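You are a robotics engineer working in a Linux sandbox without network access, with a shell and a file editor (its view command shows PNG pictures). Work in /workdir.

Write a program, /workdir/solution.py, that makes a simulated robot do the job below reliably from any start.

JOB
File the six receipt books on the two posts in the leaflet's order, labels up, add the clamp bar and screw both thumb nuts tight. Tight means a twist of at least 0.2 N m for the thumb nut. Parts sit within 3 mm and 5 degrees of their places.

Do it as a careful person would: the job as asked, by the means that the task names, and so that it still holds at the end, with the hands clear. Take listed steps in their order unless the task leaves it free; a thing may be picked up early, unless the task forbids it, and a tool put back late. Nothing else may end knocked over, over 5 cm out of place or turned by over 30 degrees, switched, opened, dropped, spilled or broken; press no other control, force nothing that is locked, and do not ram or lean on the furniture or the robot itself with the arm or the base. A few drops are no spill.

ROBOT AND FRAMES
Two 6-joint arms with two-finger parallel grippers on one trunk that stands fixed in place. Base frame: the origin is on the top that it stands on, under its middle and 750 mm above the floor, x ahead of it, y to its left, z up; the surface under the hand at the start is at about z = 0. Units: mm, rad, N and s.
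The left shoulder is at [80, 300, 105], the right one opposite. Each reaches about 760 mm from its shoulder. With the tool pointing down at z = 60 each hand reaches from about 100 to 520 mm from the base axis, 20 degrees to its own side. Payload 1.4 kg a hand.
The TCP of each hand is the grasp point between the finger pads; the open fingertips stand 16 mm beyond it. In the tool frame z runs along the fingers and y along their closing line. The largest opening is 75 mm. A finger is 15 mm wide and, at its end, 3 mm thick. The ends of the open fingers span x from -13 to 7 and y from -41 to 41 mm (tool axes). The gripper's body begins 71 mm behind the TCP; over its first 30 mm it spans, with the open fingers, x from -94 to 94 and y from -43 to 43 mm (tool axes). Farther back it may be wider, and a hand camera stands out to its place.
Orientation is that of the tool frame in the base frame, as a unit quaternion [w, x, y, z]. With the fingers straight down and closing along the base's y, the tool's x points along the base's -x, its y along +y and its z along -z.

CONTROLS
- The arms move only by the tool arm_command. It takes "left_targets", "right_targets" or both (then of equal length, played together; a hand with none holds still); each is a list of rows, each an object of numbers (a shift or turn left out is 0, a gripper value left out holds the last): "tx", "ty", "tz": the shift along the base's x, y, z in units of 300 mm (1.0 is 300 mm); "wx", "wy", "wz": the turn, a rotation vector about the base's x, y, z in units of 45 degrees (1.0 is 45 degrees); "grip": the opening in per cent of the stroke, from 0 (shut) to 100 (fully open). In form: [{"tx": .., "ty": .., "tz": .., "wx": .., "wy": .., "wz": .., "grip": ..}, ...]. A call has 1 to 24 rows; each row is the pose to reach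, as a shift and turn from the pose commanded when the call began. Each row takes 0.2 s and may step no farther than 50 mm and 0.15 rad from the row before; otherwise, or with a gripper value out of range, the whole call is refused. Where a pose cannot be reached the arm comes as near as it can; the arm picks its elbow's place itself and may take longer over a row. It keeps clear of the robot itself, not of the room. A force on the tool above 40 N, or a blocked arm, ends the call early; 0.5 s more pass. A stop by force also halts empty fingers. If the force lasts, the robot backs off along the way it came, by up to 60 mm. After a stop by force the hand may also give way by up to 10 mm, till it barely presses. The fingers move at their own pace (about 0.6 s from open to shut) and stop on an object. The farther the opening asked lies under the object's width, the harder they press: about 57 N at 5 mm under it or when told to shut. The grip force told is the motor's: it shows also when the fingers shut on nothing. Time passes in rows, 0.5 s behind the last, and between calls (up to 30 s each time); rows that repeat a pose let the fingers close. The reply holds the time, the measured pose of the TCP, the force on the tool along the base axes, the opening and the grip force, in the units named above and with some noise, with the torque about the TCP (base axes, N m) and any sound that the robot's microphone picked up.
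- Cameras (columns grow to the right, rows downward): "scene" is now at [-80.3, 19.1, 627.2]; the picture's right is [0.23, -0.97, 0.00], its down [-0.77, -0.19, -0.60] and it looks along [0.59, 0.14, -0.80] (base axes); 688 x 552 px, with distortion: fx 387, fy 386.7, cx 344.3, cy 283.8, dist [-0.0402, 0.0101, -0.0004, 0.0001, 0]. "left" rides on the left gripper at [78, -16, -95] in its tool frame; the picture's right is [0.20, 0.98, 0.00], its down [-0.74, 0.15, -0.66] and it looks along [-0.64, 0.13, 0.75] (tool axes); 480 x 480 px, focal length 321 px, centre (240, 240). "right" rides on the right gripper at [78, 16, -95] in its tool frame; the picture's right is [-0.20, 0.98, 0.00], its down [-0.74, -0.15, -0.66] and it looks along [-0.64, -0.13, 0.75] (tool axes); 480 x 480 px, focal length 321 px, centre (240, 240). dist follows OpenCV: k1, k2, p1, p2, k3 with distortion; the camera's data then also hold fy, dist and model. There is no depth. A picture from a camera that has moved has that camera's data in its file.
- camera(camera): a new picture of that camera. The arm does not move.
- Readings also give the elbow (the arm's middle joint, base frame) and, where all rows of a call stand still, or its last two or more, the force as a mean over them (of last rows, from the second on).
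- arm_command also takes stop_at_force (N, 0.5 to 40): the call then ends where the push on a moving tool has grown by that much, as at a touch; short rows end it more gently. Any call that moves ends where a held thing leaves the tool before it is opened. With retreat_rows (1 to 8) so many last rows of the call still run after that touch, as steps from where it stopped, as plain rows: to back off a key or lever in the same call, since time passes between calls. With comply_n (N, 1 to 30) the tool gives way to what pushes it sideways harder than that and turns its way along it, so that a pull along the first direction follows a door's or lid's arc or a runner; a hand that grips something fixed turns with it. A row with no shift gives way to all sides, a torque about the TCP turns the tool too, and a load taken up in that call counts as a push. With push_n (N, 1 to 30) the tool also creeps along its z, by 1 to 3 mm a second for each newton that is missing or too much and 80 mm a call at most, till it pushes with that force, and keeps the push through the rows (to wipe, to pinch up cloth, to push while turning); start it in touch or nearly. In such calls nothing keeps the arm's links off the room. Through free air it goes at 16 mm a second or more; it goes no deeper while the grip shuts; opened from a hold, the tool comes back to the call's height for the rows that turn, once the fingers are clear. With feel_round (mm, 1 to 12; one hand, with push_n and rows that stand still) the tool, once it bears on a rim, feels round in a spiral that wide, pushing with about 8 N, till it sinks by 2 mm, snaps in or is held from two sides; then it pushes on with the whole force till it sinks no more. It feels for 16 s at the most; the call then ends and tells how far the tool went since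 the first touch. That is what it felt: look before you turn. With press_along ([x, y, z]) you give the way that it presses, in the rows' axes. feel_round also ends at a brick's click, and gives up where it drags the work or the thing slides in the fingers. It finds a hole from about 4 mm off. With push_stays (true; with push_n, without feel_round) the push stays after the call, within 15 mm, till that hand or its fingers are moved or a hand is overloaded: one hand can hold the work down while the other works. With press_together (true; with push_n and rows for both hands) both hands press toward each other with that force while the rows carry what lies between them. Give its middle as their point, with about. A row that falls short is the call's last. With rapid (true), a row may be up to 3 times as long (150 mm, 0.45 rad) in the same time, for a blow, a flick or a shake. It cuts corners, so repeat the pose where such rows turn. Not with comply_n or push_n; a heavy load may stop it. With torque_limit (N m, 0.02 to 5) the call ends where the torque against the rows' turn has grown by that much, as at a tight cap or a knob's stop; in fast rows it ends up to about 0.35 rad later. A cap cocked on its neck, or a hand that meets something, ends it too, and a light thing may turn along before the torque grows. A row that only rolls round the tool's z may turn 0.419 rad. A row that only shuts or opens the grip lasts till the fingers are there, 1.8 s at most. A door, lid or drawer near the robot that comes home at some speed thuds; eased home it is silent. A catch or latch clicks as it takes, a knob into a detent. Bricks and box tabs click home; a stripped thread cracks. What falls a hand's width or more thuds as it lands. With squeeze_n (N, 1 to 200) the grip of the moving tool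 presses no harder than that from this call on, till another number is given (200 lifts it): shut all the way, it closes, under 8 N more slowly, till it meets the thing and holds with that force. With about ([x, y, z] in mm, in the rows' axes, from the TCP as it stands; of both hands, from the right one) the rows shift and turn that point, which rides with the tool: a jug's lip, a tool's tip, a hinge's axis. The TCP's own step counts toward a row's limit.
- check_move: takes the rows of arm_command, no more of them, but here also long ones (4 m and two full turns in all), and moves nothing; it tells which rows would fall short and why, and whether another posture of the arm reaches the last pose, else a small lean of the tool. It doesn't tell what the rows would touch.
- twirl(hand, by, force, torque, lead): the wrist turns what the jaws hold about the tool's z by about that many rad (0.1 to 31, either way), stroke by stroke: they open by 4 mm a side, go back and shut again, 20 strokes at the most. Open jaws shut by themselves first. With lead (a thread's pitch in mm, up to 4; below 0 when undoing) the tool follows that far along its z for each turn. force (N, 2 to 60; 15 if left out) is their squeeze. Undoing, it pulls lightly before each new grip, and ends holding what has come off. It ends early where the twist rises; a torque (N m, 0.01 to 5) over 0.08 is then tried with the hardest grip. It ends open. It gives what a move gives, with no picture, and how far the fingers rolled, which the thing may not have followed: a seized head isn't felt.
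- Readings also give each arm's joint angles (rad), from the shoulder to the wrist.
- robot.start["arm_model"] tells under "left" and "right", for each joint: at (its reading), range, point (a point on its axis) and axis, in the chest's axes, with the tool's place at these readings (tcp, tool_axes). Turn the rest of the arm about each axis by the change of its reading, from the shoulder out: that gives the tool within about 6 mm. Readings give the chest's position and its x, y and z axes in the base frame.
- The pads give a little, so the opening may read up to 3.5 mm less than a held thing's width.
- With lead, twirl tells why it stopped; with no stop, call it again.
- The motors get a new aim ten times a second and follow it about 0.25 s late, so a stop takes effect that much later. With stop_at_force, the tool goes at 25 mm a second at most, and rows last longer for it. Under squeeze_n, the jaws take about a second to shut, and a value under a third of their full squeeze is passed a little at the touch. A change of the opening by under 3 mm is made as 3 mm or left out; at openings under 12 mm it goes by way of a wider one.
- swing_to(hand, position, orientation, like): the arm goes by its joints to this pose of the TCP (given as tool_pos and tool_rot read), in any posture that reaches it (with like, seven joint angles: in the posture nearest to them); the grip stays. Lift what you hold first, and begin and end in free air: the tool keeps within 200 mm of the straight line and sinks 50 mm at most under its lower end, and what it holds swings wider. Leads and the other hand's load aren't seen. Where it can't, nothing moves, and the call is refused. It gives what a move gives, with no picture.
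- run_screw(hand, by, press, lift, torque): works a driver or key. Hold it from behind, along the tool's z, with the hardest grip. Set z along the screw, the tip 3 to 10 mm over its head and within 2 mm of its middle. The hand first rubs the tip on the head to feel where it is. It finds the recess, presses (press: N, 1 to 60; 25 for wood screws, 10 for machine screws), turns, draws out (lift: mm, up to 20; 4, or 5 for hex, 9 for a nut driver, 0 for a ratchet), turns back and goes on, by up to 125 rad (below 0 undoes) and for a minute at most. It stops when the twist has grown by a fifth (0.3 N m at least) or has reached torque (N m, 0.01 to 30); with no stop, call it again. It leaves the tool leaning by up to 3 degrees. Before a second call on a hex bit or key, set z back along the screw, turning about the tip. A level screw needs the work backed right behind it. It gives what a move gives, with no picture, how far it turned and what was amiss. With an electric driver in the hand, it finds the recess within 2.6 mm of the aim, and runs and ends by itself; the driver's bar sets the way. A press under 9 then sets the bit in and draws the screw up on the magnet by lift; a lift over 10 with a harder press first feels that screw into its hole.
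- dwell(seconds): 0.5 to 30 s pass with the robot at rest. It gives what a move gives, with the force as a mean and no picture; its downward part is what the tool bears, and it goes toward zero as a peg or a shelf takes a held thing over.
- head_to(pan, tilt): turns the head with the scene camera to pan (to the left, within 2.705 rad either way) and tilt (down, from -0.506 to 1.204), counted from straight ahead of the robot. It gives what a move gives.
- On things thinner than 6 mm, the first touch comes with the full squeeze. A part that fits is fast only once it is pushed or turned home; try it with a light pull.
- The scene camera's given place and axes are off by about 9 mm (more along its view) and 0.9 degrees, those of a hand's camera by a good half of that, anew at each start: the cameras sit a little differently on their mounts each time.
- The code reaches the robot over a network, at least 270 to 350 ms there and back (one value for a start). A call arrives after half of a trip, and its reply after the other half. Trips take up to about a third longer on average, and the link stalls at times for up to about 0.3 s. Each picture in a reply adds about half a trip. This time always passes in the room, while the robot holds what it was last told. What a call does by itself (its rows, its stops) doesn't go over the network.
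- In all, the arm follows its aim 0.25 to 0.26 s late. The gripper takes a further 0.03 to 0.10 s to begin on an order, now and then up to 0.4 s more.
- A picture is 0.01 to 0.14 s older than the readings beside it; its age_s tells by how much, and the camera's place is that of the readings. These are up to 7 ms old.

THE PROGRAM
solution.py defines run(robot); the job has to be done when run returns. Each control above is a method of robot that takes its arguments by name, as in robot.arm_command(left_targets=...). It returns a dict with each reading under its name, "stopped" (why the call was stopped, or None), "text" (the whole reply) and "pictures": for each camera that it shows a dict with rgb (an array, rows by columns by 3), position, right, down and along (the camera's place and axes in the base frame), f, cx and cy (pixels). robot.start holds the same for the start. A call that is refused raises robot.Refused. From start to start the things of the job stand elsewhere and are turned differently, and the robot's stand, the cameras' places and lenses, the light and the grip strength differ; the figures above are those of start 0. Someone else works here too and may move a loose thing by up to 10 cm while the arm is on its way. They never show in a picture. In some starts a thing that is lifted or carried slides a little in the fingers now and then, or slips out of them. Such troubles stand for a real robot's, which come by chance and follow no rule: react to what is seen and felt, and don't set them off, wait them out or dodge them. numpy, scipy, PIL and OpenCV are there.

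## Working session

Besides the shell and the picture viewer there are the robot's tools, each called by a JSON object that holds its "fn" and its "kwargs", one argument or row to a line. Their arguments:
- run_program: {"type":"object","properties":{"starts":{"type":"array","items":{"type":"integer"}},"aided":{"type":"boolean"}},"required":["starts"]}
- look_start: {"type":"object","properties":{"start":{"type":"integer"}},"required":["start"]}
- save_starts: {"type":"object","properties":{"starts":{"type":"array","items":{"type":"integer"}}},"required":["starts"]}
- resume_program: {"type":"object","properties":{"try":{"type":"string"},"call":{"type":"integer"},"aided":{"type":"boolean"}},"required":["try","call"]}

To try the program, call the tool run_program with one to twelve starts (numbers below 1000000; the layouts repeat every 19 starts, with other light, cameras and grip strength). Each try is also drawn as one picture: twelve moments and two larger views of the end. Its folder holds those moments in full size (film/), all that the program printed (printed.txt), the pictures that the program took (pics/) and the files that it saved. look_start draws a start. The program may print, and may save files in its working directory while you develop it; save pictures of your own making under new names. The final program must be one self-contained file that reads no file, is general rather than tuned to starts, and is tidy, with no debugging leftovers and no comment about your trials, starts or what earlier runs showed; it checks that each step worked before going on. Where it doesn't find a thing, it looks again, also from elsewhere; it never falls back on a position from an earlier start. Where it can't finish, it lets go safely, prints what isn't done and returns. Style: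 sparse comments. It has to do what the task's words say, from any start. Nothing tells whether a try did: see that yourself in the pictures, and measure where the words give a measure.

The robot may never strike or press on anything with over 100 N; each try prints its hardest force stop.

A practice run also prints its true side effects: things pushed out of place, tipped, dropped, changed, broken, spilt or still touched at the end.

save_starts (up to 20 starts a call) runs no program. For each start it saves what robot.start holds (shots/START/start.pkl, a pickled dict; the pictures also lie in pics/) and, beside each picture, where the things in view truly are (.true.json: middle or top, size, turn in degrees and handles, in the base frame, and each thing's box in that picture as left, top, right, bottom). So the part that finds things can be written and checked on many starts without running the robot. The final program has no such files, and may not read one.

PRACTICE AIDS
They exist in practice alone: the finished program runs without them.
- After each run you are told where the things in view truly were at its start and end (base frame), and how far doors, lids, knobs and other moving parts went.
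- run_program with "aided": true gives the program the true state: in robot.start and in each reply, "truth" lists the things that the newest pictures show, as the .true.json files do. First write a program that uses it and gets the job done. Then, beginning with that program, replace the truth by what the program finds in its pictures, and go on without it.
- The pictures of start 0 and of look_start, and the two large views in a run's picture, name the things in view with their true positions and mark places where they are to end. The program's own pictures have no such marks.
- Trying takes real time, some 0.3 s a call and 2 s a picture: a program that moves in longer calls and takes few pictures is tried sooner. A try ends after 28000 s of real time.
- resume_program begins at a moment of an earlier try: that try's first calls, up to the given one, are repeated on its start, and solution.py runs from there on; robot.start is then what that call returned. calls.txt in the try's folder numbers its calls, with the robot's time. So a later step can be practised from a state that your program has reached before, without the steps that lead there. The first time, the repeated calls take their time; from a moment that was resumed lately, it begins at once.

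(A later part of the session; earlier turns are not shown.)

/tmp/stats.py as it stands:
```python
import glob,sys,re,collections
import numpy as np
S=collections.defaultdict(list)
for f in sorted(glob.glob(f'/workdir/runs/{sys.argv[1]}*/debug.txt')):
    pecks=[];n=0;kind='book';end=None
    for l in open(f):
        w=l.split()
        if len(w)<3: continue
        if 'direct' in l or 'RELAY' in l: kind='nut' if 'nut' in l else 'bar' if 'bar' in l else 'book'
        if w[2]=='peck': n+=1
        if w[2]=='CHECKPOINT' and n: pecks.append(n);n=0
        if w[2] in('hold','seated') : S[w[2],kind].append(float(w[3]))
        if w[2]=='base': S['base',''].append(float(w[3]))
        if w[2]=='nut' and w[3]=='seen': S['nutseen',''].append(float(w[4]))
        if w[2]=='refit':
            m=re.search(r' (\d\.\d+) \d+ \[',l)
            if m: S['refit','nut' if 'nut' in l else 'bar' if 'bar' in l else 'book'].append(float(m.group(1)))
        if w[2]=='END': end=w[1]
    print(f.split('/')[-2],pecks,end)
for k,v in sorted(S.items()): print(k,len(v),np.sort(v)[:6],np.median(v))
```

{"fn": "run_program", "kwargs": {
  "starts": [267,271,274,276,278,279,280,273,277,283,272,269],
  "aided": true
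}}

```text
start 267: the program ran to its end; ended at 1620 s after 633 calls; force stops 0; side effects: none; picture: runs/029_start267/film.png
truly, at the start (base frame, mm): post file base middle [391.0, 91.0, 51.0], turned -32.0 degrees; january receipt book middle [331.0, -220.0, 14.0], turned -85.0 degrees; february receipt book middle [426.0, 300.0, 14.0], turned -92.0 degrees; march receipt book middle [213.0, 385.0, 14.0], turned -138.0 degrees; april receipt book middle [246.0, -224.0, 14.0], turned -88.0 degrees; may receipt book middle [342.0, 300.0, 14.0], turned -87.0 degrees; june receipt book middle [414.0, -215.0, 14.0], turned -89.0 degrees; clamp bar middle [508.0, 277.0, 18.0], turned -93.0 degrees; thumb nut middle [502.0, -291.0, 16.0], turned -28.0 degrees; thumb nut middle [419.0, -108.0, 10.0], turned 125.0 degrees; left receipt board middle [360.0, 300.0, 4.0], turned -90.0 degrees; right receipt board middle [349.0, -219.0, 4.0], turned -87.0 degrees; ballpoint pen middle [321.0, -370.0, 4.0], turned -172.0 degrees; tape roll middle [705.0, 335.0, 24.0], turned 180.0 degrees; file cover middle [569.0, -641.0, 44.0], turned to -0.0 degrees (shut 0.0, open 178.0); lever arch file middle [570.0, -640.0, 23.0], turned 138.0 degrees
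truly, at the end (base frame, mm): post file base middle [392.0, 92.0, 51.0], turned -32.0 degrees; january receipt book middle [390.0, 90.0, 22.0], turned -32.0 degrees; february receipt book middle [390.0, 90.0, 33.0], turned -32.0 degrees; march receipt book middle [390.0, 90.0, 45.0], turned -32.0 degrees; april receipt book middle [390.0, 90.0, 57.0], turned -32.0 degrees; may receipt book middle [390.0, 89.0, 69.0], turned -32.0 degrees; june receipt book middle [390.0, 90.0, 81.0], turned -32.0 degrees; clamp bar middle [399.0, 103.0, 97.0], turned -32.0 degrees; thumb nut middle [433.0, 82.0, 99.0], turned 176.0 degrees; thumb nut middle [365.0, 125.0, 99.0], turned -69.0 degrees; ballpoint pen middle [321.0, -370.0, 4.0], turned -172.0 degrees; left receipt board middle [360.0, 300.0, 4.0], turned -90.0 degrees; right receipt board middle [349.0, -219.0, 4.0], turned -87.0 degrees; file cover middle [476.0, -716.0, 119.0], turned to -0.0 degrees (shut 0.0, open 178.0); lever arch file middle [475.0, -715.0, 83.0], turned -144.0 degrees; visitor chair middle [90.0, -316.0, -359.0], turned 90.0 degrees
truly, parts that move: file cover turns from 0 (shut) to 178 (open) degrees: -0 at the start, -0 to -0 on the way, -0 at the end; file cover turns from 0 (shut) to 178 (open) degrees: -0 at the start, -0 to -0 on the way, -0 at the end; file cover turns from 0 (shut) to 178 (open) degrees: -0 at the start, -0 to -0 on the way, -0 at the end

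start 271: the program ran to its end; ended at 1306 s after 511 calls; force stops 0; side effects: none; picture: runs/029_start271/film.png
truly, at the start (base frame, mm): post file base middle [349.0, -61.0, 51.0], turned -107.0 degrees; january receipt book middle [337.0, -295.0, 14.0], turned -91.0 degrees; february receipt book middle [435.0, 209.0, 14.0], turned -90.0 degrees; march receipt book middle [215.0, 262.0, 14.0], turned -63.0 degrees; april receipt book middle [252.0, -290.0, 14.0], turned -94.0 degrees; may receipt book middle [340.0, 222.0, 14.0], turned 104.0 degrees; june receipt book middle [419.0, -300.0, 14.0], turned -95.0 degrees; clamp bar middle [518.0, 180.0, 18.0], turned -90.0 degrees; thumb nut middle [491.0, -212.0, 16.0], turned 4.0 degrees; thumb nut middle [405.0, -428.0, 8.0], turned 157.0 degrees; right receipt board middle [354.0, -296.0, 4.0], turned -93.0 degrees; left receipt board middle [370.0, 206.0, 4.0], turned -88.0 degrees; ballpoint pen middle [321.0, -470.0, 4.0], turned -172.0 degrees; tape roll middle [705.0, 235.0, 24.0], turned 180.0 degrees; receipt file leaflet middle [740.0, -45.0, 133.0], turned -90.0 degrees
truly, at the end (base frame, mm): post file base middle [348.0, -61.0, 51.0], turned -107.0 degrees; january receipt book middle [347.0, -60.0, 22.0], turned -107.0 degrees; february receipt book middle [346.0, -61.0, 33.0], turned -107.0 degrees; march receipt book middle [346.0, -60.0, 45.0], turned -107.0 degrees; april receipt book middle [347.0, -61.0, 57.0], turned -107.0 degrees; may receipt book middle [346.0, -60.0, 69.0], turned -107.0 degrees; june receipt book middle [346.0, -60.0, 81.0], turned -107.0 degrees; clamp bar middle [362.0, -66.0, 97.0], turned -107.0 degrees; thumb nut middle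 [373.0, -27.0, 99.0], turned -77.0 degrees; thumb nut middle [350.0, -103.0, 99.0], turned 39.0 degrees; ballpoint pen middle [321.0, -470.0, 4.0], turned -172.0 degrees; right receipt board middle [354.0, -296.0, 4.0], turned -93.0 degrees; left receipt board middle [370.0, 206.0, 4.0], turned -88.0 degrees; visitor chair middle [90.0, -416.0, -359.0], turned 90.0 degrees
truly, parts that move: file cover turns from 0 (shut) to 178 (open) degrees: -0 at the start, -0 to -0 on the way, -0 at the end; file cover turns from 0 (shut) to 178 (open) degrees: -0 at the start, -0 to -0 on the way, -0 at the end; file cover turns from 0 (shut) to 178 (open) degrees: -0 at the start, -0 to -0 on the way, -0 at the end

start 274: the program ran to its end; ended at 1589 s after 618 calls; force stops 0; side effects: none; picture: runs/029_start274/film.png
truly, at the start (base frame, mm): post file base middle [447.0, 24.0, 51.0], turned -176.0 degrees; january receipt book middle [350.0, -253.0, 14.0], turned -89.0 degrees; february receipt book middle [439.0, 235.0, 14.0], turned -89.0 degrees; march receipt book middle [230.0, 278.0, 14.0], turned -167.0 degrees; april receipt book middle [265.0, -252.0, 14.0], turned -92.0 degrees; may receipt book middle [356.0, 231.0, 14.0], turned -84.0 degrees; june receipt book middle [518.0, -165.0, 14.0], turned 83.0 degrees; clamp bar middle [504.0, 238.0, 18.0], turned -87.0 degrees; thumb nut middle [425.0, -163.0, 16.0], turned -115.0 degrees; thumb nut middle [500.0, -331.0, 16.0], turned -43.0 degrees; left receipt board middle [374.0, 232.0, 4.0], turned -87.0 degrees; right receipt board middle [367.0, -253.0, 4.0], turned -91.0 degrees; ballpoint pen middle [321.0, -420.0, 4.0], turned -172.0 degrees; tape roll middle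 [705.0, 285.0, 24.0], turned 180.0 degrees; file cover middle [569.0, -691.0, 44.0], turned to -0.0 degrees (shut 0.0, open 178.0); lever arch file middle [570.0, -690.0, 23.0], turned 138.0 degrees
truly, at the end (base frame, mm): post file base middle [447.0, 24.0, 51.0], turned -176.0 degrees; january receipt book middle [447.0, 26.0, 22.0], turned -176.0 degrees; february receipt book middle [446.0, 27.0, 33.0], turned -176.0 degrees; march receipt book middle [446.0, 27.0, 45.0], turned -176.0 degrees; april receipt book middle [446.0, 26.0, 57.0], turned -176.0 degrees; may receipt book middle [447.0, 26.0, 69.0], turned -177.0 degrees; june receipt book middle [447.0, 27.0, 81.0], turned -177.0 degrees; clamp bar middle [447.0, 10.0, 97.0], turned 4.0 degrees; thumb nut middle [488.0, 13.0, 99.0], turned 129.0 degrees; thumb nut middle [408.0, 7.0, 99.0], turned -83.0 degrees; ballpoint pen middle [321.0, -420.0, 4.0], turned -172.0 degrees; right receipt board middle [367.0, -253.0, 4.0], turned -91.0 degrees; left receipt board middle [374.0, 232.0, 4.0], turned -87.0 degrees; visitor chair middle [90.0, -366.0, -359.0], turned 90.0 degrees; file cover middle [476.0, -766.0, 119.0], turned to -0.0 degrees (shut 0.0, open 178.0); lever arch file middle [475.0, -765.0, 83.0], turned -144.0 degrees
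truly, parts that move: file cover turns from 0 (shut) to 178 (open) degrees: -0 at the start, -0 to -0 on the way, -0 at the end; file cover turns from 0 (shut) to 178 (open) degrees: -0 at the start, -0 to -0 on the way, -0 at the end; file cover turns from 0 (shut) to 178 (open) degrees: -0 at the start, -0 to -0 on the way, -0 at the end

start 276: the program ran to its end; ended at 1556 s after 610 calls; force stops 0; side effects: none; picture: runs/029_start276/film.png
truly, at the start (base frame, mm): post file base middle [316.0, -24.0, 51.0], turned -160.0 degrees; january receipt book middle [331.0, -294.0, 14.0], turned -98.0 degrees; february receipt book middle [438.0, 215.0, 14.0], turned -91.0 degrees; march receipt book middle [226.0, 226.0, 14.0], turned -62.0 degrees; april receipt book middle [247.0, -279.0, 14.0], turned -101.0 degrees; may receipt book middle [354.0, 213.0, 14.0], turned -86.0 degrees; june receipt book middle [490.0, -367.0, 14.0], turned -29.0 degrees; clamp bar middle [502.0, 216.0, 18.0], turned -89.0 degrees; thumb nut middle [497.0, -226.0, 16.0], turned -60.0 degrees; thumb nut middle [511.0, -286.0, 9.0], turned -72.0 degrees; right receipt board middle [348.0, -297.0, 4.0], turned -100.0 degrees; left receipt board middle [372.0, 214.0, 4.0], turned -89.0 degrees; ballpoint pen middle [321.0, -470.0, 4.0], turned -172.0 degrees; tape roll middle [705.0, 235.0, 24.0], turned 180.0 degrees; receipt file leaflet middle [741.0, -39.0, 133.0], turned -93.0 degrees
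truly, at the end (base frame, mm): post file base middle [316.0, -24.0, 51.0], turned -160.0 degrees; january receipt book middle [316.0, -22.0, 22.0], turned -160.0 degrees; february receipt book middle [316.0, -22.0, 33.0], turned -160.0 degrees; march receipt book middle [316.0, -23.0, 45.0], turned -160.0 degrees; april receipt book middle [316.0, -22.0, 57.0], turned -160.0 degrees; may receipt book middle [316.0, -22.0, 69.0], turned -160.0 degrees; june receipt book middle [314.0, -22.0, 81.0], turned -160.0 degrees; clamp bar middle [321.0, -38.0, 97.0], turned 20.0 degrees; thumb nut middle [358.0, -24.0, 99.0], turned 158.0 degrees; thumb nut middle [283.0, -51.0, 98.0], turned 61.0 degrees; ballpoint pen middle [321.0, -470.0, 4.0], turned -172.0 degrees; right receipt board middle [348.0, -297.0, 4.0], turned -100.0 degrees; left receipt board middle [372.0, 214.0, 4.0], turned -89.0 degrees; visitor chair middle [90.0, -416.0, -359.0], turned 90.0 degrees
truly, parts that move: file cover turns from 0 (shut) to 178 (open) degrees: -0 at the start, -0 to -0 on the way, -0 at the end; file cover turns from 0 (shut) to 178 (open) degrees: -0 at the start, -0 to -0 on the way, -0 at the end; file cover turns from 0 (shut) to 178 (open) degrees: -0 at the start, -0 to -0 on the way, -0 at the end

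start 278: the program ran to its end; ended at 1425 s after 549 calls; force stops 0; side effects: none; picture: runs/029_start278/film.png
truly, at the start (base frame, mm): post file base middle [386.0, 102.0, 51.0], turned 5.0 degrees; january receipt book middle [343.0, -220.0, 14.0], turned -88.0 degrees; february receipt book middle [400.0, 308.0, 14.0], turned -97.0 degrees; march receipt book middle [209.0, 290.0, 14.0], turned 108.0 degrees; april receipt book middle [258.0, -220.0, 14.0], turned -91.0 degrees; may receipt book middle [316.0, 315.0, 14.0], turned -92.0 degrees; june receipt book middle [426.0, -220.0, 14.0], turned -92.0 degrees; clamp bar middle [491.0, 278.0, 15.0], turned -86.0 degrees; thumb nut middle [491.0, -319.0, 16.0], turned 117.0 degrees; thumb nut middle [412.0, -328.0, 9.0], turned -119.0 degrees; left receipt board middle [335.0, 314.0, 4.0], turned -95.0 degrees; right receipt board middle [360.0, -220.0, 4.0], turned -90.0 degrees; ballpoint pen middle [321.0, -370.0, 4.0], turned -172.0 degrees; tape roll middle [705.0, 335.0, 24.0], turned 180.0 degrees; file cover middle [569.0, -641.0, 44.0], turned to -0.0 degrees (shut 0.0, open 178.0); lever arch file middle [570.0, -640.0, 23.0], turned 138.0 degrees
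truly, at the end (base frame, mm): post file base middle [386.0, 103.0, 51.0], turned 5.0 degrees; january receipt book middle [387.0, 101.0, 22.0], turned 4.0 degrees; february receipt book middle [387.0, 100.0, 33.0], turned 4.0 degrees; march receipt book middle [386.0, 100.0, 45.0], turned 4.0 degrees; april receipt book middle [387.0, 101.0, 57.0], turned 5.0 degrees; may receipt book middle [386.0, 100.0, 69.0], turned 4.0 degrees; june receipt book middle [387.0, 101.0, 81.0], turned 4.0 degrees; clamp bar middle [386.0, 116.0, 97.0], turned 4.0 degrees; thumb nut middle [345.0, 113.0, 99.0], turned -5.0 degrees; thumb nut middle [425.0, 120.0, 99.0], turned 175.0 degrees; ballpoint pen middle [321.0, -370.0, 4.0], turned -172.0 degrees; left receipt board middle [334.0, 314.0, 4.0], turned -95.0 degrees; right receipt board middle [360.0, -220.0, 4.0], turned -90.0 degrees; file cover middle [476.0, -716.0, 119.0], turned to -0.0 degrees (shut 0.0, open 178.0); lever arch file middle [475.0, -715.0, 83.0], turned -144.0 degrees; visitor chair middle [90.0, -316.0, -359.0], turned 90.0 degrees
truly, parts that move: file cover turns from 0 (shut) to 178 (open) degrees: -0 at the start, -0 to -0 on the way, -0 at the end; file cover turns from 0 (shut) to 178 (open) degrees: -0 at the start, -0 to -0 on the way, -0 at the end; file cover turns from 0 (shut) to 178 (open) degrees: -0 at the start, -0 to -0 on the way, -0 at the end

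start 279: the program ran to its end; ended at 745 s after 374 calls; force stops 0; side effects: none; picture: runs/029_start279/film.png
truly, at the start (base frame, mm): post file base middle [411.0, -81.0, 51.0], turned -79.0 degrees; january receipt book middle [315.0, -323.0, 14.0], turned -81.0 degrees; february receipt book middle [486.0, 215.0, 14.0], turned -169.0 degrees; march receipt book middle [212.0, 232.0, 14.0], turned -67.0 degrees; april receipt book middle [231.0, -333.0, 14.0], turned -84.0 degrees; may receipt book middle [322.0, 207.0, 14.0], turned -87.0 degrees; june receipt book middle [398.0, -313.0, 14.0], turned -85.0 degrees; clamp bar middle [499.0, 102.0, 16.0], turned -78.0 degrees; thumb nut middle [457.0, -234.0, 16.0], turned 32.0 degrees; thumb nut middle [489.0, -382.0, 16.0], turned -71.0 degrees; right receipt board middle [332.0, -321.0, 4.0], turned -83.0 degrees; left receipt board middle [340.0, 207.0, 4.0], turned -90.0 degrees; ballpoint pen middle [321.0, -470.0, 4.0], turned -172.0 degrees; tape roll middle [705.0, 235.0, 24.0], turned 180.0 degrees; receipt file leaflet middle [740.0, -45.0, 133.0], turned -90.0 degrees
truly, at the end (base frame, mm): post file base middle [411.0, -81.0, 51.0], turned -79.0 degrees; january receipt book middle [409.0, -82.0, 22.0], turned -79.0 degrees; february receipt book middle [238.0, -66.0, 6.0], turned 0.0 degrees; march receipt book middle [212.0, 232.0, 14.0], turned -67.0 degrees; april receipt book middle [231.0, -333.0, 14.0], turned -84.0 degrees; may receipt book middle [322.0, 207.0, 14.0], turned -87.0 degrees; june receipt book middle [397.0, -313.0, 14.0], turned -85.0 degrees; clamp bar middle [499.0, 102.0, 16.0], turned -78.0 degrees; thumb nut middle [457.0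, -234.0, 16.0], turned 32.0 degrees; thumb nut middle [489.0, -382.0, 16.0], turned -71.0 degrees; ballpoint pen middle [321.0, -470.0, 4.0], turned -172.0 degrees; right receipt board middle [332.0, -321.0, 4.0], turned -83.0 degrees; left receipt board middle [340.0, 207.0, 4.0], turned -90.0 degrees; visitor chair middle [90.0, -416.0, -359.0], turned 90.0 degrees
truly, parts that move: file cover turns from 0 (shut) to 178 (open) degrees: -0 at the start, -0 to -0 on the way, -0 at the end; file cover turns from 0 (shut) to 178 (open) degrees: -0 at the start, -0 to -0 on the way, -0 at the end; file cover turns from 0 (shut) to 178 (open) degrees: -0 at the start, -0 to -0 on the way, -0 at the end
Stopped - February book: it cannot be filed as it is held. Not done: February book, March book, April book, May book, June book, clamp bar, first thumb nut, second thumb nut

start 280: the program ran to its end; ended at 1516 s after 588 calls; force stops 0; side effects: none; picture: runs/029_start280/film.png
truly, at the start (base frame, mm): post file base middle [372.0, 122.0, 51.0], turned -12.0 degrees; january receipt book middle [418.0, -72.0, 12.0], turned -179.0 degrees; february receipt book middle [361.0, 343.0, 14.0], turned -100.0 degrees; march receipt book middle [172.0, 398.0, 14.0], turned 82.0 degrees; april receipt book middle [208.0, -175.0, 14.0], turned -94.0 degrees; may receipt book middle [278.0, 354.0, 14.0], turned -95.0 degrees; june receipt book middle [435.0, -276.0, 14.0], turned -13.0 degrees; clamp bar middle [425.0, 333.0, 18.0], turned -98.0 degrees; thumb nut middle [402.0, -137.0, 16.0], turned -119.0 degrees; thumb nut middle [467.0, -204.0, 9.0], turned -22.0 degrees; left receipt board middle [296.0, 352.0, 4.0], turned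 -98.0 degrees; ballpoint pen middle [271.0, -320.0, 4.0], turned -172.0 degrees; right receipt board middle [310.0, -180.0, 4.0], turned -93.0 degrees; tape roll middle [655.0, 385.0, 24.0], turned 180.0 degrees; file cover middle [519.0, -591.0, 44.0], turned to -0.0 degrees (shut 0.0, open 178.0); lever arch file middle [520.0, -590.0, 23.0], turned 138.0 degrees
truly, at the end (base frame, mm): post file base middle [372.0, 122.0, 51.0], turned -12.0 degrees; january receipt book middle [372.0, 119.0, 22.0], turned -12.0 degrees; february receipt book middle [372.0, 119.0, 33.0], turned -13.0 degrees; march receipt book middle [372.0, 119.0, 45.0], turned -12.0 degrees; april receipt book middle [371.0, 119.0, 57.0], turned -12.0 degrees; may receipt book middle [371.0, 119.0, 69.0], turned -12.0 degrees; june receipt book middle [371.0, 119.0, 81.0], turned -13.0 degrees; clamp bar middle [375.0, 135.0, 97.0], turned 168.0 degrees; thumb nut middle [336.0, 144.0, 99.0], turned 162.0 degrees; thumb nut middle [414.0, 127.0, 99.0], turned -146.0 degrees; left receipt board middle [296.0, 352.0, 4.0], turned -98.0 degrees; ballpoint pen middle [271.0, -320.0, 4.0], turned -172.0 degrees; file cover middle [426.0, -666.0, 119.0], turned to -0.0 degrees (shut 0.0, open 178.0); lever arch file middle [425.0, -665.0, 83.0], turned -144.0 degrees; right receipt board middle [310.0, -180.0, 4.0], turned -93.0 degrees; file cover middle [519.0, -591.0, 44.0], turned to -0.0 degrees (shut 0.0, open 178.0)
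truly, parts that move: file cover turns from 0 (shut) to 178 (open) degrees: -0 at the start, -0 to -0 on the way, -0 at the end; file cover turns from 0 (shut) to 178 (open) degrees: -0 at the start, -0 to -0 on the way, -0 at the end; file cover turns from 0 (shut) to 178 (open) degrees: -0 at the start, -0 to -0 on the way, -0 at the end

start 273: the program ran to its end; ended at 1674 s after 657 calls; force stops 0; side effects: none; picture: runs/029_start273/film.png
truly, at the start (base frame, mm): post file base middle [438.0, -21.0, 51.0], turned 176.0 degrees; january receipt book middle [362.0, -282.0, 14.0], turned -94.0 degrees; february receipt book middle [411.0, 181.0, 14.0], turned -113.0 degrees; march receipt book middle [254.0, 242.0, 14.0], turned -110.0 degrees; april receipt book middle [277.0, -272.0, 14.0], turned -97.0 degrees; may receipt book middle [332.0, 211.0, 14.0], turned -108.0 degrees; june receipt book middle [444.0, -291.0, 14.0], turned -98.0 degrees; clamp bar middle [513.0, 130.0, 8.0], turned -109.0 degrees; thumb nut middle [511.0, -263.0, 16.0], turned -96.0 degrees; thumb nut middle [503.0, -332.0, 16.0], turned -96.0 degrees; right receipt board middle [379.0, -284.0, 4.0], turned -96.0 degrees; left receipt board middle [349.0, 205.0, 4.0], turned -111.0 degrees; ballpoint pen middle [321.0, -470.0, 4.0], turned -172.0 degrees; tape roll middle [705.0, 235.0, 24.0], turned 180.0 degrees; receipt file leaflet middle [740.0, -45.0, 133.0], turned -90.0 degrees
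truly, at the end (base frame, mm): post file base middle [438.0, -21.0, 51.0], turned 175.0 degrees; january receipt book middle [438.0, -19.0, 22.0], turned 175.0 degrees; february receipt book middle [439.0, -18.0, 33.0], turned 175.0 degrees; march receipt book middle [438.0, -18.0, 45.0], turned 175.0 degrees; april receipt book middle [438.0, -18.0, 57.0], turned 175.0 degrees; may receipt book middle [439.0, -18.0, 69.0], turned 175.0 degrees; june receipt book middle [439.0, -19.0, 81.0], turned 175.0 degrees; clamp bar middle [436.0, -35.0, 97.0], turned 175.0 degrees; thumb nut middle [477.0, -38.0, 99.0], turned 115.0 degrees; thumb nut middle [397.0, -32.0, 99.0], turned -172.0 degrees; ballpoint pen middle [321.0, -470.0, 4.0], turned -172.0 degrees; right receipt board middle [379.0, -284.0, 4.0], turned -96.0 degrees; left receipt board middle [349.0, 205.0, 4.0], turned -111.0 degrees; visitor chair middle [90.0, -416.0, -359.0], turned 90.0 degrees
truly, parts that move: file cover turns from 0 (shut) to 178 (open) degrees: -0 at the start, -0 to -0 on the way, -0 at the end; file cover turns from 0 (shut) to 178 (open) degrees: -0 at the start, -0 to -0 on the way, -0 at the end; file cover turns from 0 (shut) to 178 (open) degrees: -0 at the start, -0 to -0 on the way, -0 at the end

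start 277: the program ran to its end; ended at 1476 s after 564 calls; force stops 0; side effects: none; picture: runs/029_start277/film.png
truly, at the start (base frame, mm): post file base middle [383.0, 172.0, 51.0], turned -91.0 degrees; january receipt book middle [309.0, -111.0, 14.0], turned -89.0 degrees; february receipt book middle [414.0, 401.0, 14.0], turned -89.0 degrees; march receipt book middle [211.0, 343.0, 14.0], turned 178.0 degrees; april receipt book middle [224.0, -110.0, 14.0], turned -92.0 degrees; may receipt book middle [495.0, 384.0, 14.0], turned -92.0 degrees; june receipt book middle [392.0, -112.0, 14.0], turned -93.0 degrees; clamp bar middle [371.0, 278.0, 8.0], turned -1.0 degrees; thumb nut middle [455.0, -189.0, 16.0], turned 88.0 degrees; thumb nut middle [463.0, -85.0, 16.0], turned 103.0 degrees; ballpoint pen middle [321.0, -270.0, 4.0], turned -172.0 degrees; left receipt board middle [348.0, 398.0, 4.0], turned -87.0 degrees; right receipt board middle [327.0, -112.0, 4.0], turned -91.0 degrees; file cover middle [569.0, -541.0, 44.0], turned to -0.0 degrees (shut 0.0, open 178.0); lever arch file middle [570.0, -540.0, 23.0], turned 138.0 degrees; file cover middle [476.0, -616.0, 119.0], turned to -0.0 degrees (shut 0.0, open 178.0)
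truly, at the end (base frame, mm): post file base middle [383.0, 172.0, 51.0], turned -91.0 degrees; january receipt book middle [382.0, 172.0, 22.0], turned -91.0 degrees; february receipt book middle [382.0, 172.0, 33.0], turned -91.0 degrees; march receipt book middle [381.0, 172.0, 45.0], turned -91.0 degrees; april receipt book middle [381.0, 171.0, 57.0], turned -91.0 degrees; may receipt book middle [381.0, 172.0, 69.0], turned -92.0 degrees; june receipt book middle [381.0, 171.0, 81.0], turned -91.0 degrees; clamp bar middle [397.0, 171.0, 97.0], turned 89.0 degrees; thumb nut middle [396.0, 131.0, 99.0], turned -74.0 degrees; thumb nut middle [398.0, 211.0, 99.0], turned -51.0 degrees; left receipt board middle [348.0, 398.0, 4.0], turned -87.0 degrees; ballpoint pen middle [321.0, -270.0, 4.0], turned -172.0 degrees; file cover middle [476.0, -616.0, 119.0], turned to -0.0 degrees (shut 0.0, open 178.0); lever arch file middle [475.0, -615.0, 83.0], turned -144.0 degrees; file cover middle [569.0, -541.0, 44.0], turned to -0.0 degrees (shut 0.0, open 178.0); lever arch file middle [570.0, -540.0, 23.0], turned 138.0 degrees
truly, parts that move: file cover turns from 0 (shut) to 178 (open) degrees: -0 at the start, -0 to -0 on the way, -0 at the end; file cover turns from 0 (shut) to 178 (open) degrees: -0 at the start, -0 to -0 on the way, -0 at the end; file cover turns from 0 (shut) to 178 (open) degrees: -0 at the start, -0 to -0 on the way, -0 at the end

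start 283: the program ran to its end; ended at 1499 s after 593 calls; force stops 0; side effects: none; picture: runs/029_start283/film.png
truly, at the start (base frame, mm): post file base middle [366.0, 180.0, 51.0], turned -162.0 degrees; january receipt book middle [343.0, -120.0, 14.0], turned -88.0 degrees; february receipt book middle [416.0, 384.0, 14.0], turned -97.0 degrees; march receipt book middle [243.0, 350.0, 14.0], turned -93.0 degrees; april receipt book middle [258.0, -120.0, 14.0], turned -91.0 degrees; may receipt book middle [333.0, 392.0, 14.0], turned -92.0 degrees; june receipt book middle [435.0, -179.0, 14.0], turned 102.0 degrees; clamp bar middle [480.0, 378.0, 18.0], turned -95.0 degrees; thumb nut middle [523.0, -78.0, 12.0], turned -94.0 degrees; thumb nut middle [482.0, -12.0, 9.0], turned -9.0 degrees; ballpoint pen middle [321.0, -270.0, 4.0], turned -172.0 degrees; left receipt board middle [351.0, 391.0, 4.0], turned -95.0 degrees; right receipt board middle [360.0, -120.0, 4.0], turned -90.0 degrees; file cover middle [569.0, -541.0, 44.0], turned to -0.0 degrees (shut 0.0, open 178.0); lever arch file middle [570.0, -540.0, 23.0], turned 138.0 degrees; file cover middle [476.0, -616.0, 119.0], turned to -0.0 degrees (shut 0.0, open 178.0)
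truly, at the end (base frame, mm): post file base middle [366.0, 180.0, 51.0], turned -162.0 degrees; january receipt book middle [366.0, 182.0, 22.0], turned -162.0 degrees; february receipt book middle [366.0, 182.0, 33.0], turned -162.0 degrees; march receipt book middle [366.0, 182.0, 45.0], turned -162.0 degrees; april receipt book middle [366.0, 182.0, 57.0], turned -162.0 degrees; may receipt book middle [366.0, 182.0, 69.0], turned -162.0 degrees; june receipt book middle [366.0, 182.0, 81.0], turned -163.0 degrees; clamp bar middle [370.0, 166.0, 97.0], turned -162.0 degrees; thumb nut middle [332.0, 154.0, 99.0], turned 127.0 degrees; thumb nut middle [408.0, 178.0, 99.0], turned -70.0 degrees; left receipt board middle [351.0, 391.0, 4.0], turned -95.0 degrees; ballpoint pen middle [321.0, -270.0, 4.0], turned -172.0 degrees; file cover middle [476.0, -616.0, 119.0], turned to -0.0 degrees (shut 0.0, open 178.0); lever arch file middle [475.0, -615.0, 83.0], turned -144.0 degrees; file cover middle [569.0, -541.0, 44.0], turned to -0.0 degrees (shut 0.0, open 178.0); lever arch file middle [570.0, -540.0, 23.0], turned 138.0 degrees
truly, parts that move: file cover turns from 0 (shut) to 178 (open) degrees: -0 at the start, -0 to -0 on the way, -0 at the end; file cover turns from 0 (shut) to 178 (open) degrees: -0 at the start, -0 to -0 on the way, -0 at the end; file cover turns from 0 (shut) to 178 (open) degrees: -0 at the start, -0 to -0 on the way, -0 at the end

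start 272: the program ran to its end; ended at 1552 s after 611 calls; force stops 0; side effects: none; picture: runs/029_start272/film.png
truly, at the start (base frame, mm): post file base middle [448.0, -25.0, 51.0], turned 19.0 degrees; january receipt book middle [339.0, -310.0, 14.0], turned -79.0 degrees; february receipt book middle [416.0, 187.0, 14.0], turned -94.0 degrees; march receipt book middle [256.0, 232.0, 14.0], turned 92.0 degrees; april receipt book middle [256.0, -324.0, 14.0], turned -82.0 degrees; may receipt book middle [332.0, 190.0, 14.0], turned -89.0 degrees; june receipt book middle [421.0, -297.0, 14.0], turned -83.0 degrees; clamp bar middle [481.0, 184.0, 18.0], turned -92.0 degrees; thumb nut middle [511.0, -276.0, 11.0], turned -3.0 degrees; thumb nut middle [515.0, -241.0, 8.0], turned 155.0 degrees; right receipt board middle [357.0, -307.0, 4.0], turned -81.0 degrees; left receipt board middle [351.0, 189.0, 4.0], turned -92.0 degrees; ballpoint pen middle [321.0, -470.0, 4.0], turned -172.0 degrees; tape roll middle [705.0, 235.0, 24.0], turned 180.0 degrees; receipt file leaflet middle [690.0, -38.0, 133.0], turned -91.0 degrees
truly, at the end (base frame, mm): post file base middle [447.0, -25.0, 51.0], turned 19.0 degrees; january receipt book middle [448.0, -28.0, 22.0], turned 19.0 degrees; february receipt book middle [448.0, -28.0, 33.0], turned 18.0 degrees; march receipt book middle [448.0, -28.0, 45.0], turned 19.0 degrees; april receipt book middle [448.0, -28.0, 57.0], turned 19.0 degrees; may receipt book middle [449.0, -28.0, 69.0], turned 19.0 degrees; june receipt book middle [448.0, -27.0, 81.0], turned 19.0 degrees; clamp bar middle [444.0, -12.0, 97.0], turned 19.0 degrees; thumb nut middle [481.0, 1.0, 99.0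], turned -160.0 degrees; thumb nut middle [405.0, -25.0, 99.0], turned 4.0 degrees; ballpoint pen middle [321.0, -470.0, 4.0], turned -172.0 degrees; right receipt board middle [356.0, -307.0, 4.0], turned -81.0 degrees; left receipt board middle [351.0, 189.0, 4.0], turned -92.0 degrees; visitor chair middle [90.0, -416.0, -359.0], turned 90.0 degrees
truly, parts that move: file cover turns from 0 (shut) to 178 (open) degrees: -0 at the start, -0 to -0 on the way, -0 at the end; file cover turns from 0 (shut) to 178 (open) degrees: -0 at the start, -0 to -0 on the way, -0 at the end; file cover turns from 0 (shut) to 178 (open) degrees: -0 at the start, -0 to -0 on the way, -0 at the end

start 269: the program ran to its end; ended at 1473 s after 588 calls; force stops 0; side effects: none; picture: runs/029_start269/film.png
truly, at the start (base frame, mm): post file base middle [363.0, 140.0, 51.0], turned 160.0 degrees; january receipt book middle [308.0, -179.0, 14.0], turned -86.0 degrees; february receipt book middle [378.0, 361.0, 14.0], turned -94.0 degrees; march receipt book middle [179.0, 276.0, 14.0], turned 107.0 degrees; april receipt book middle [223.0, -182.0, 14.0], turned -89.0 degrees; may receipt book middle [294.0, 364.0, 14.0], turned -89.0 degrees; june receipt book middle [391.0, -177.0, 14.0], turned -90.0 degrees; clamp bar middle [442.0, 358.0, 18.0], turned -92.0 degrees; thumb nut middle [448.0, -118.0, 16.0], turned 85.0 degrees; thumb nut middle [468.0, -273.0, 16.0], turned -93.0 degrees; left receipt board middle [312.0, 363.0, 4.0], turned -92.0 degrees; ballpoint pen middle [271.0, -320.0, 4.0], turned -172.0 degrees; right receipt board middle [325.0, -179.0, 4.0], turned -88.0 degrees; tape roll middle [655.0, 385.0, 24.0],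 turned 180.0 degrees; file cover middle [519.0, -591.0, 44.0], turned to -0.0 degrees (shut 0.0, open 178.0); receipt file leaflet middle [675.0, 107.0, 133.0], turned -91.0 degrees
truly, at the end (base frame, mm): post file base middle [363.0, 140.0, 51.0], turned 160.0 degrees; january receipt book middle [364.0, 142.0, 22.0], turned 160.0 degrees; february receipt book middle [364.0, 142.0, 33.0], turned 160.0 degrees; march receipt book middle [364.0, 142.0, 45.0], turned 160.0 degrees; april receipt book middle [364.0, 143.0, 57.0], turned 160.0 degrees; may receipt book middle [364.0, 142.0, 69.0], turned 159.0 degrees; june receipt book middle [364.0, 142.0, 81.0], turned 160.0 degrees; clamp bar middle [358.0, 128.0, 97.0], turned 160.0 degrees; thumb nut middle [395.0, 113.0, 99.0], turned -48.0 degrees; thumb nut middle [320.0, 141.0, 99.0], turned 104.0 degrees; ballpoint pen middle [271.0, -320.0, 4.0], turned -172.0 degrees; left receipt board middle [312.0, 363.0, 4.0], turned -92.0 degrees; file cover middle [426.0, -666.0, 119.0], turned to -0.0 degrees (shut 0.0, open 178.0); lever arch file middle [425.0, -665.0, 83.0], turned -144.0 degrees; right receipt board middle [325.0, -179.0, 4.0], turned -88.0 degrees; file cover middle [519.0, -591.0, 44.0], turned to -0.0 degrees (shut 0.0, open 178.0)
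truly, parts that move: file cover turns from 0 (shut) to 178 (open) degrees: -0 at the start, -0 to -0 on the way, -0 at the end; file cover turns from 0 (shut) to 178 (open) degrees: -0 at the start, -0 to -0 on the way, -0 at the end; file cover turns from 0 (shut) to 178 (open) degrees: -0 at the start, -0 to -0 on the way, -0 at the end
```

```bash
cd /workdir; sed -n '/CHECKPOINT.*January/,$p' runs/029_start279/debug.txt | grep -v '^        0\.' | grep -v "refit\|at grasp\|opening" | cut -c1-170 | head -70; grep -H FAILED runs/029_*/debug.txt | grep -v 279 | cut -c1-170; python3 /tmp/stats.py 029
```

```text
 158  314.4 CHECKPOINT 158 January book
 160  320.4 February book (487.1,213.1,8.0) yaw -168.7 up [0.34 0.14] left 4.2 [ 2.78 -0.   19.42] [-0.17  0.   -0.98] RELAY
 171  341.1    hold 0.85 205 [-1.2  0.4 -0.5 -0.2  0.6  0.1] 47.7 37.7 0.0
 175  352.9    laid (220.0,0.0,0.0) yaw 29.9 up [-0. -0.] [-0.4 -0.1  2.3  0.1 -0.2 -0.2] [ 0.2 -1.6  4.5]
 177  356.1 February book (219.6,-0.0,-0.3) yaw 29.7 up [-0. -0.] right 2.9 [ 0.  0. 19.] [ 0.  0. -1.] direct
 190  387.1    hold 0.84 193 [-0.7  0.2 -0.5 -1.   0.9  0.2] 47.7 35.6 0.0
 190  387.1 FAILED February book it cannot be filed as it is held
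 197  401.4    hold 0.85 191 [ 0.2  0.1 -0.3 -0.1  0.2  0. ] 47.7 35.3 0.0
 201  413.2    laid (240.0,-60.0,0.0) yaw -0.2 up [ 0. -0.] [-1.2 -0.5  6.2  0.1  0.3 -0. ] [3.1 0.5 8.6]
 207  424.9    examine February book [238.69 -60.47   5.56] 
 207  424.9 February book (237.0,-62.7,2.9) yaw 0.6 up [ 1.44 -1.18] right 2.9 [ 0.  0. 19.] [ 0.  0. -1.] direct
 218  441.9    hold 0.78 190 [ 1.4  0.1  0.1 -0.6  1.2  0.1] 47.7 40.4 0.0
 218  441.9 FAILED February book it cannot be filed as it is held
 225  455.2    hold 0.86 190 [ 0.1  0.1 -0.1 -0.   0.2 -0. ] 47.7 40.2 0.0
 229  467.2    laid (240.0,-60.0,0.0) yaw -0.1 up [ 0. -0.] [ 0.2  1.1  4.8  0.3 -0.4  0.1] [2.5 1.3 7.6]
 235  478.2    examine February book [240.31 -58.82   5.39] 
 235  478.2 February book (240.0,-60.8,3.1) yaw 0.4 up [ 1.42 -1.2 ] right 2.9 [ 0.  0. 19.] [ 0.  0. -1.] direct
 246  495.6    hold 0.8 187 [ 0.4  0.2 -0.1 -0.8  0.9 -0.1] 47.7 40.4 0.0
 246  495.6 FAILED February book it cannot be filed as it is held
 254  510.4    hold 0.0 123 [ 0.  0. -0.  0. -0. -0.] 0.0 25.1 0.0
 257  521.3    laid (320.0,-320.0,8.0) yaw 90.1 up [0. 0.] [ 1.2  0.4 -5.6  0.1  0.2  0.2] [ 0.2 -1.1  0.5]
 263  530.9    examine February book [ 321.15 -319.61   13.81]
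 270  545.7    examine February book [236.28 -58.2   11.59] 
 270  545.7 February book (240.7,-57.3,3.0) yaw -0.3 up [ 1.4 -1.1] right 2.9 [ 0.  0. 19.] [ 0.  0. -1.] direct
 281  563.5    hold 0.8 188 [ 0.6  0.1 -0.3 -0.6  1.2 -0. ] 47.7 37.3 0.0
 281  563.5 FAILED February book it cannot be filed as it is held
 288  577.1    hold 0.88 186 [ 0.2  0.1 -0.2  0.1  0.2 -0. ] 47.7 38.3 0.0
 292  588.9    laid (240.0,-60.0,0.0) yaw 0.0 up [ 0. -0.] [ 0.2  0.9  2.5  0.2 -0.2  0.1] [3.5 2.1 6. ]
 298  599.7    examine February book [240.25 -59.04   5.68] 
 298  599.7 February book (240.4,-61.0,3.2) yaw 0.3 up [ 1.41 -1.22] right 2.9 [ 0.  0. 19.] [ 0.  0. -1.] direct
 309  616.5    hold 0.79 189 [ 0.5  0.2 -0.1 -0.8  1.1  0.1] 47.7 36.3 0.0
 309  616.5 FAILED February book it cannot be filed as it is held
 316  629.9    hold 0.87 187 [ 0.1  0.1 -0.2 -0.   0.3 -0. ] 47.7 36.3 0.0
 320  641.7    laid (240.0,-60.0,0.0) yaw -0.0 up [ 0. -0.] [ 2.4  2.6  2.2  0.6 -0.6 -0. ] [1.9 1.7 5.5]
 326  652.9    examine February book [242.5  -57.26   4.91] 
 326  652.9 February book (241.7,-58.5,2.9) yaw 0.2 up [ 1.33 -1.16] right 2.9 [ 0.  0. 19.] [ 0.  0. -1.] direct
 337  670.7    hold 0.8 184 [ 1.   0.1 -0.3 -0.6  1.2 -0.1] 47.7 37.1 0.0
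 337  670.7 FAILED February book it cannot be filed as it is held
 344  684.3    hold 0.88 190 [ 0.1  0.   3.7  0.2 -0.2 -0.1] 47.4 35.9 0.0
 348  696.0    laid (240.0,-60.0,0.0) yaw 0.3 up [ 0. -0.] [-0.3  0.9  2.8  0.1 -0.1  0.1] [2.7 0.7 5.9]
 354  707.2    examine February book [239.7  -59.09   5.86] 
 354  707.2 February book (239.8,-60.7,3.1) yaw 0.4 up [ 1.41 -1.19] right 2.9 [ 0.  0. 19.] [ 0.  0. -1.] direct
 365  724.9    hold 0.82 184 [ 0.4  0.1 -0.4 -0.5  1.1 -0.5] 47.7 37.4 0.0
 365  724.9 FAILED February book it cannot be filed as it is held
 371  736.3    laid (240.0,-60.0,0.0) yaw 0.5 up [ 0. -0.] [-0.3 -0.1  2.3  0.1 -0.1  0.1] [-0.3 -1.   4.5]
 374  744.6 END
runs/029_start271/debug.txt:  74  164.3 FAILED February book it is not where it was
runs/029_start273/debug.txt:  53  111.3 FAILED January book stopped in row 4 (right hand): the held thing left the tool; the commanded pose is now the measured one
runs/029_start273/debug.txt: 116  258.2 FAILED February book it does not sit
runs/029_start273/debug.txt: 220  495.6 FAILED June book stopped in row 11 (right hand): the held thing left the tool; the commanded pose is now the measured one
runs/029_start274/debug.txt:  93  201.1 FAILED February book it does not sit
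runs/029_start274/debug.txt: 143  303.8 FAILED April book stopped in row 4 (right hand): the held thing left the tool; the commanded pose is now the measured one
runs/029_start276/debug.txt: 394  954.5 FAILED first thumb nut stopped in row 3 (left hand): the held thing left the tool; the commanded pose is now the measured one
runs/029_start276/debug.txt: 419 1011.9 FAILED first thumb nut stopped in row 3 (left hand): the held thing left the tool; the commanded pose is now the measured one
runs/029_start277/debug.txt: 241  570.1 FAILED clamp bar no hand can take it
runs/029_start278/debug.txt: 154  351.0 FAILED May book the fingers missed it
runs/029_start280/debug.txt: 209  461.1 FAILED June book it slipped
029_start267 [1, 1, 1, 1, 1, 1, 2, 1, 1] 1619.9
029_start269 [1, 1, 1, 1, 1, 1, 1, 1, 2] 1472.3
029_start271 [2, 1, 2, 2, 1, 1, 1, 2, 1] 1305.6
029_start272 [1, 1, 1, 1, 1, 1, 2, 1, 1] 1551.5
029_start273 [1, 2, 1, 1, 1, 1, 1, 3, 1] 1674.0
029_start274 [1, 1, 1, 2, 3, 1, 2, 1, 3] 1589.1
029_start276 [1, 1, 1, 1, 1, 1, 1, 2, 2] 1555.6
029_start277 [6, 1, 1, 2, 3, 1, 1, 1, 1] 1475.7
029_start278 [2, 1, 1, 3, 1, 1, 1, 1, 1] 1424.7
029_start279 [1] 744.6
029_start280 [1, 1, 1, 2, 1, 1, 1, 1, 1] 1516.2
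029_start283 [2, 1, 1, 1, 1, 1, 3, 2, 1] 1498.8
('base', '') 238 [0.6  0.6  0.62 0.62 0.63 0.65] 0.82
('hold', 'bar') 39 [0.6  0.64 0.66 0.66 0.66 0.66] 0.73
('hold', 'book') 239 [0.   0.78 0.79 0.79 0.8  0.8 ] 0.9
('hold', 'nut') 68 [0.61 0.71 0.71 0.71 0.71 0.72] 0.84
('nutseen', '') 109 [0.61 0.61 0.64 0.64 0.64 0.65] 0.79
('refit', 'bar') 28 [0.48 0.69 0.71 0.72 0.72 0.79] 0.82
('refit', 'book') 196 [0.09 0.89 0.89 0.89 0.9  0.9 ] 0.95
('refit', 'nut') 48 [0.67 0.68 0.68 0.7  0.73 0.78] 0.875
('seated', 'bar') 11 [0.7  0.71 0.73 0.76 0.77 0.83] 0.83
('seated', 'book') 67 [0.88 0.89 0.9  0.9  0.91 0.91] 0.98
('seated', 'nut') 22 [0.8  0.82 0.83 0.84 0.84 0.85] 0.88
```

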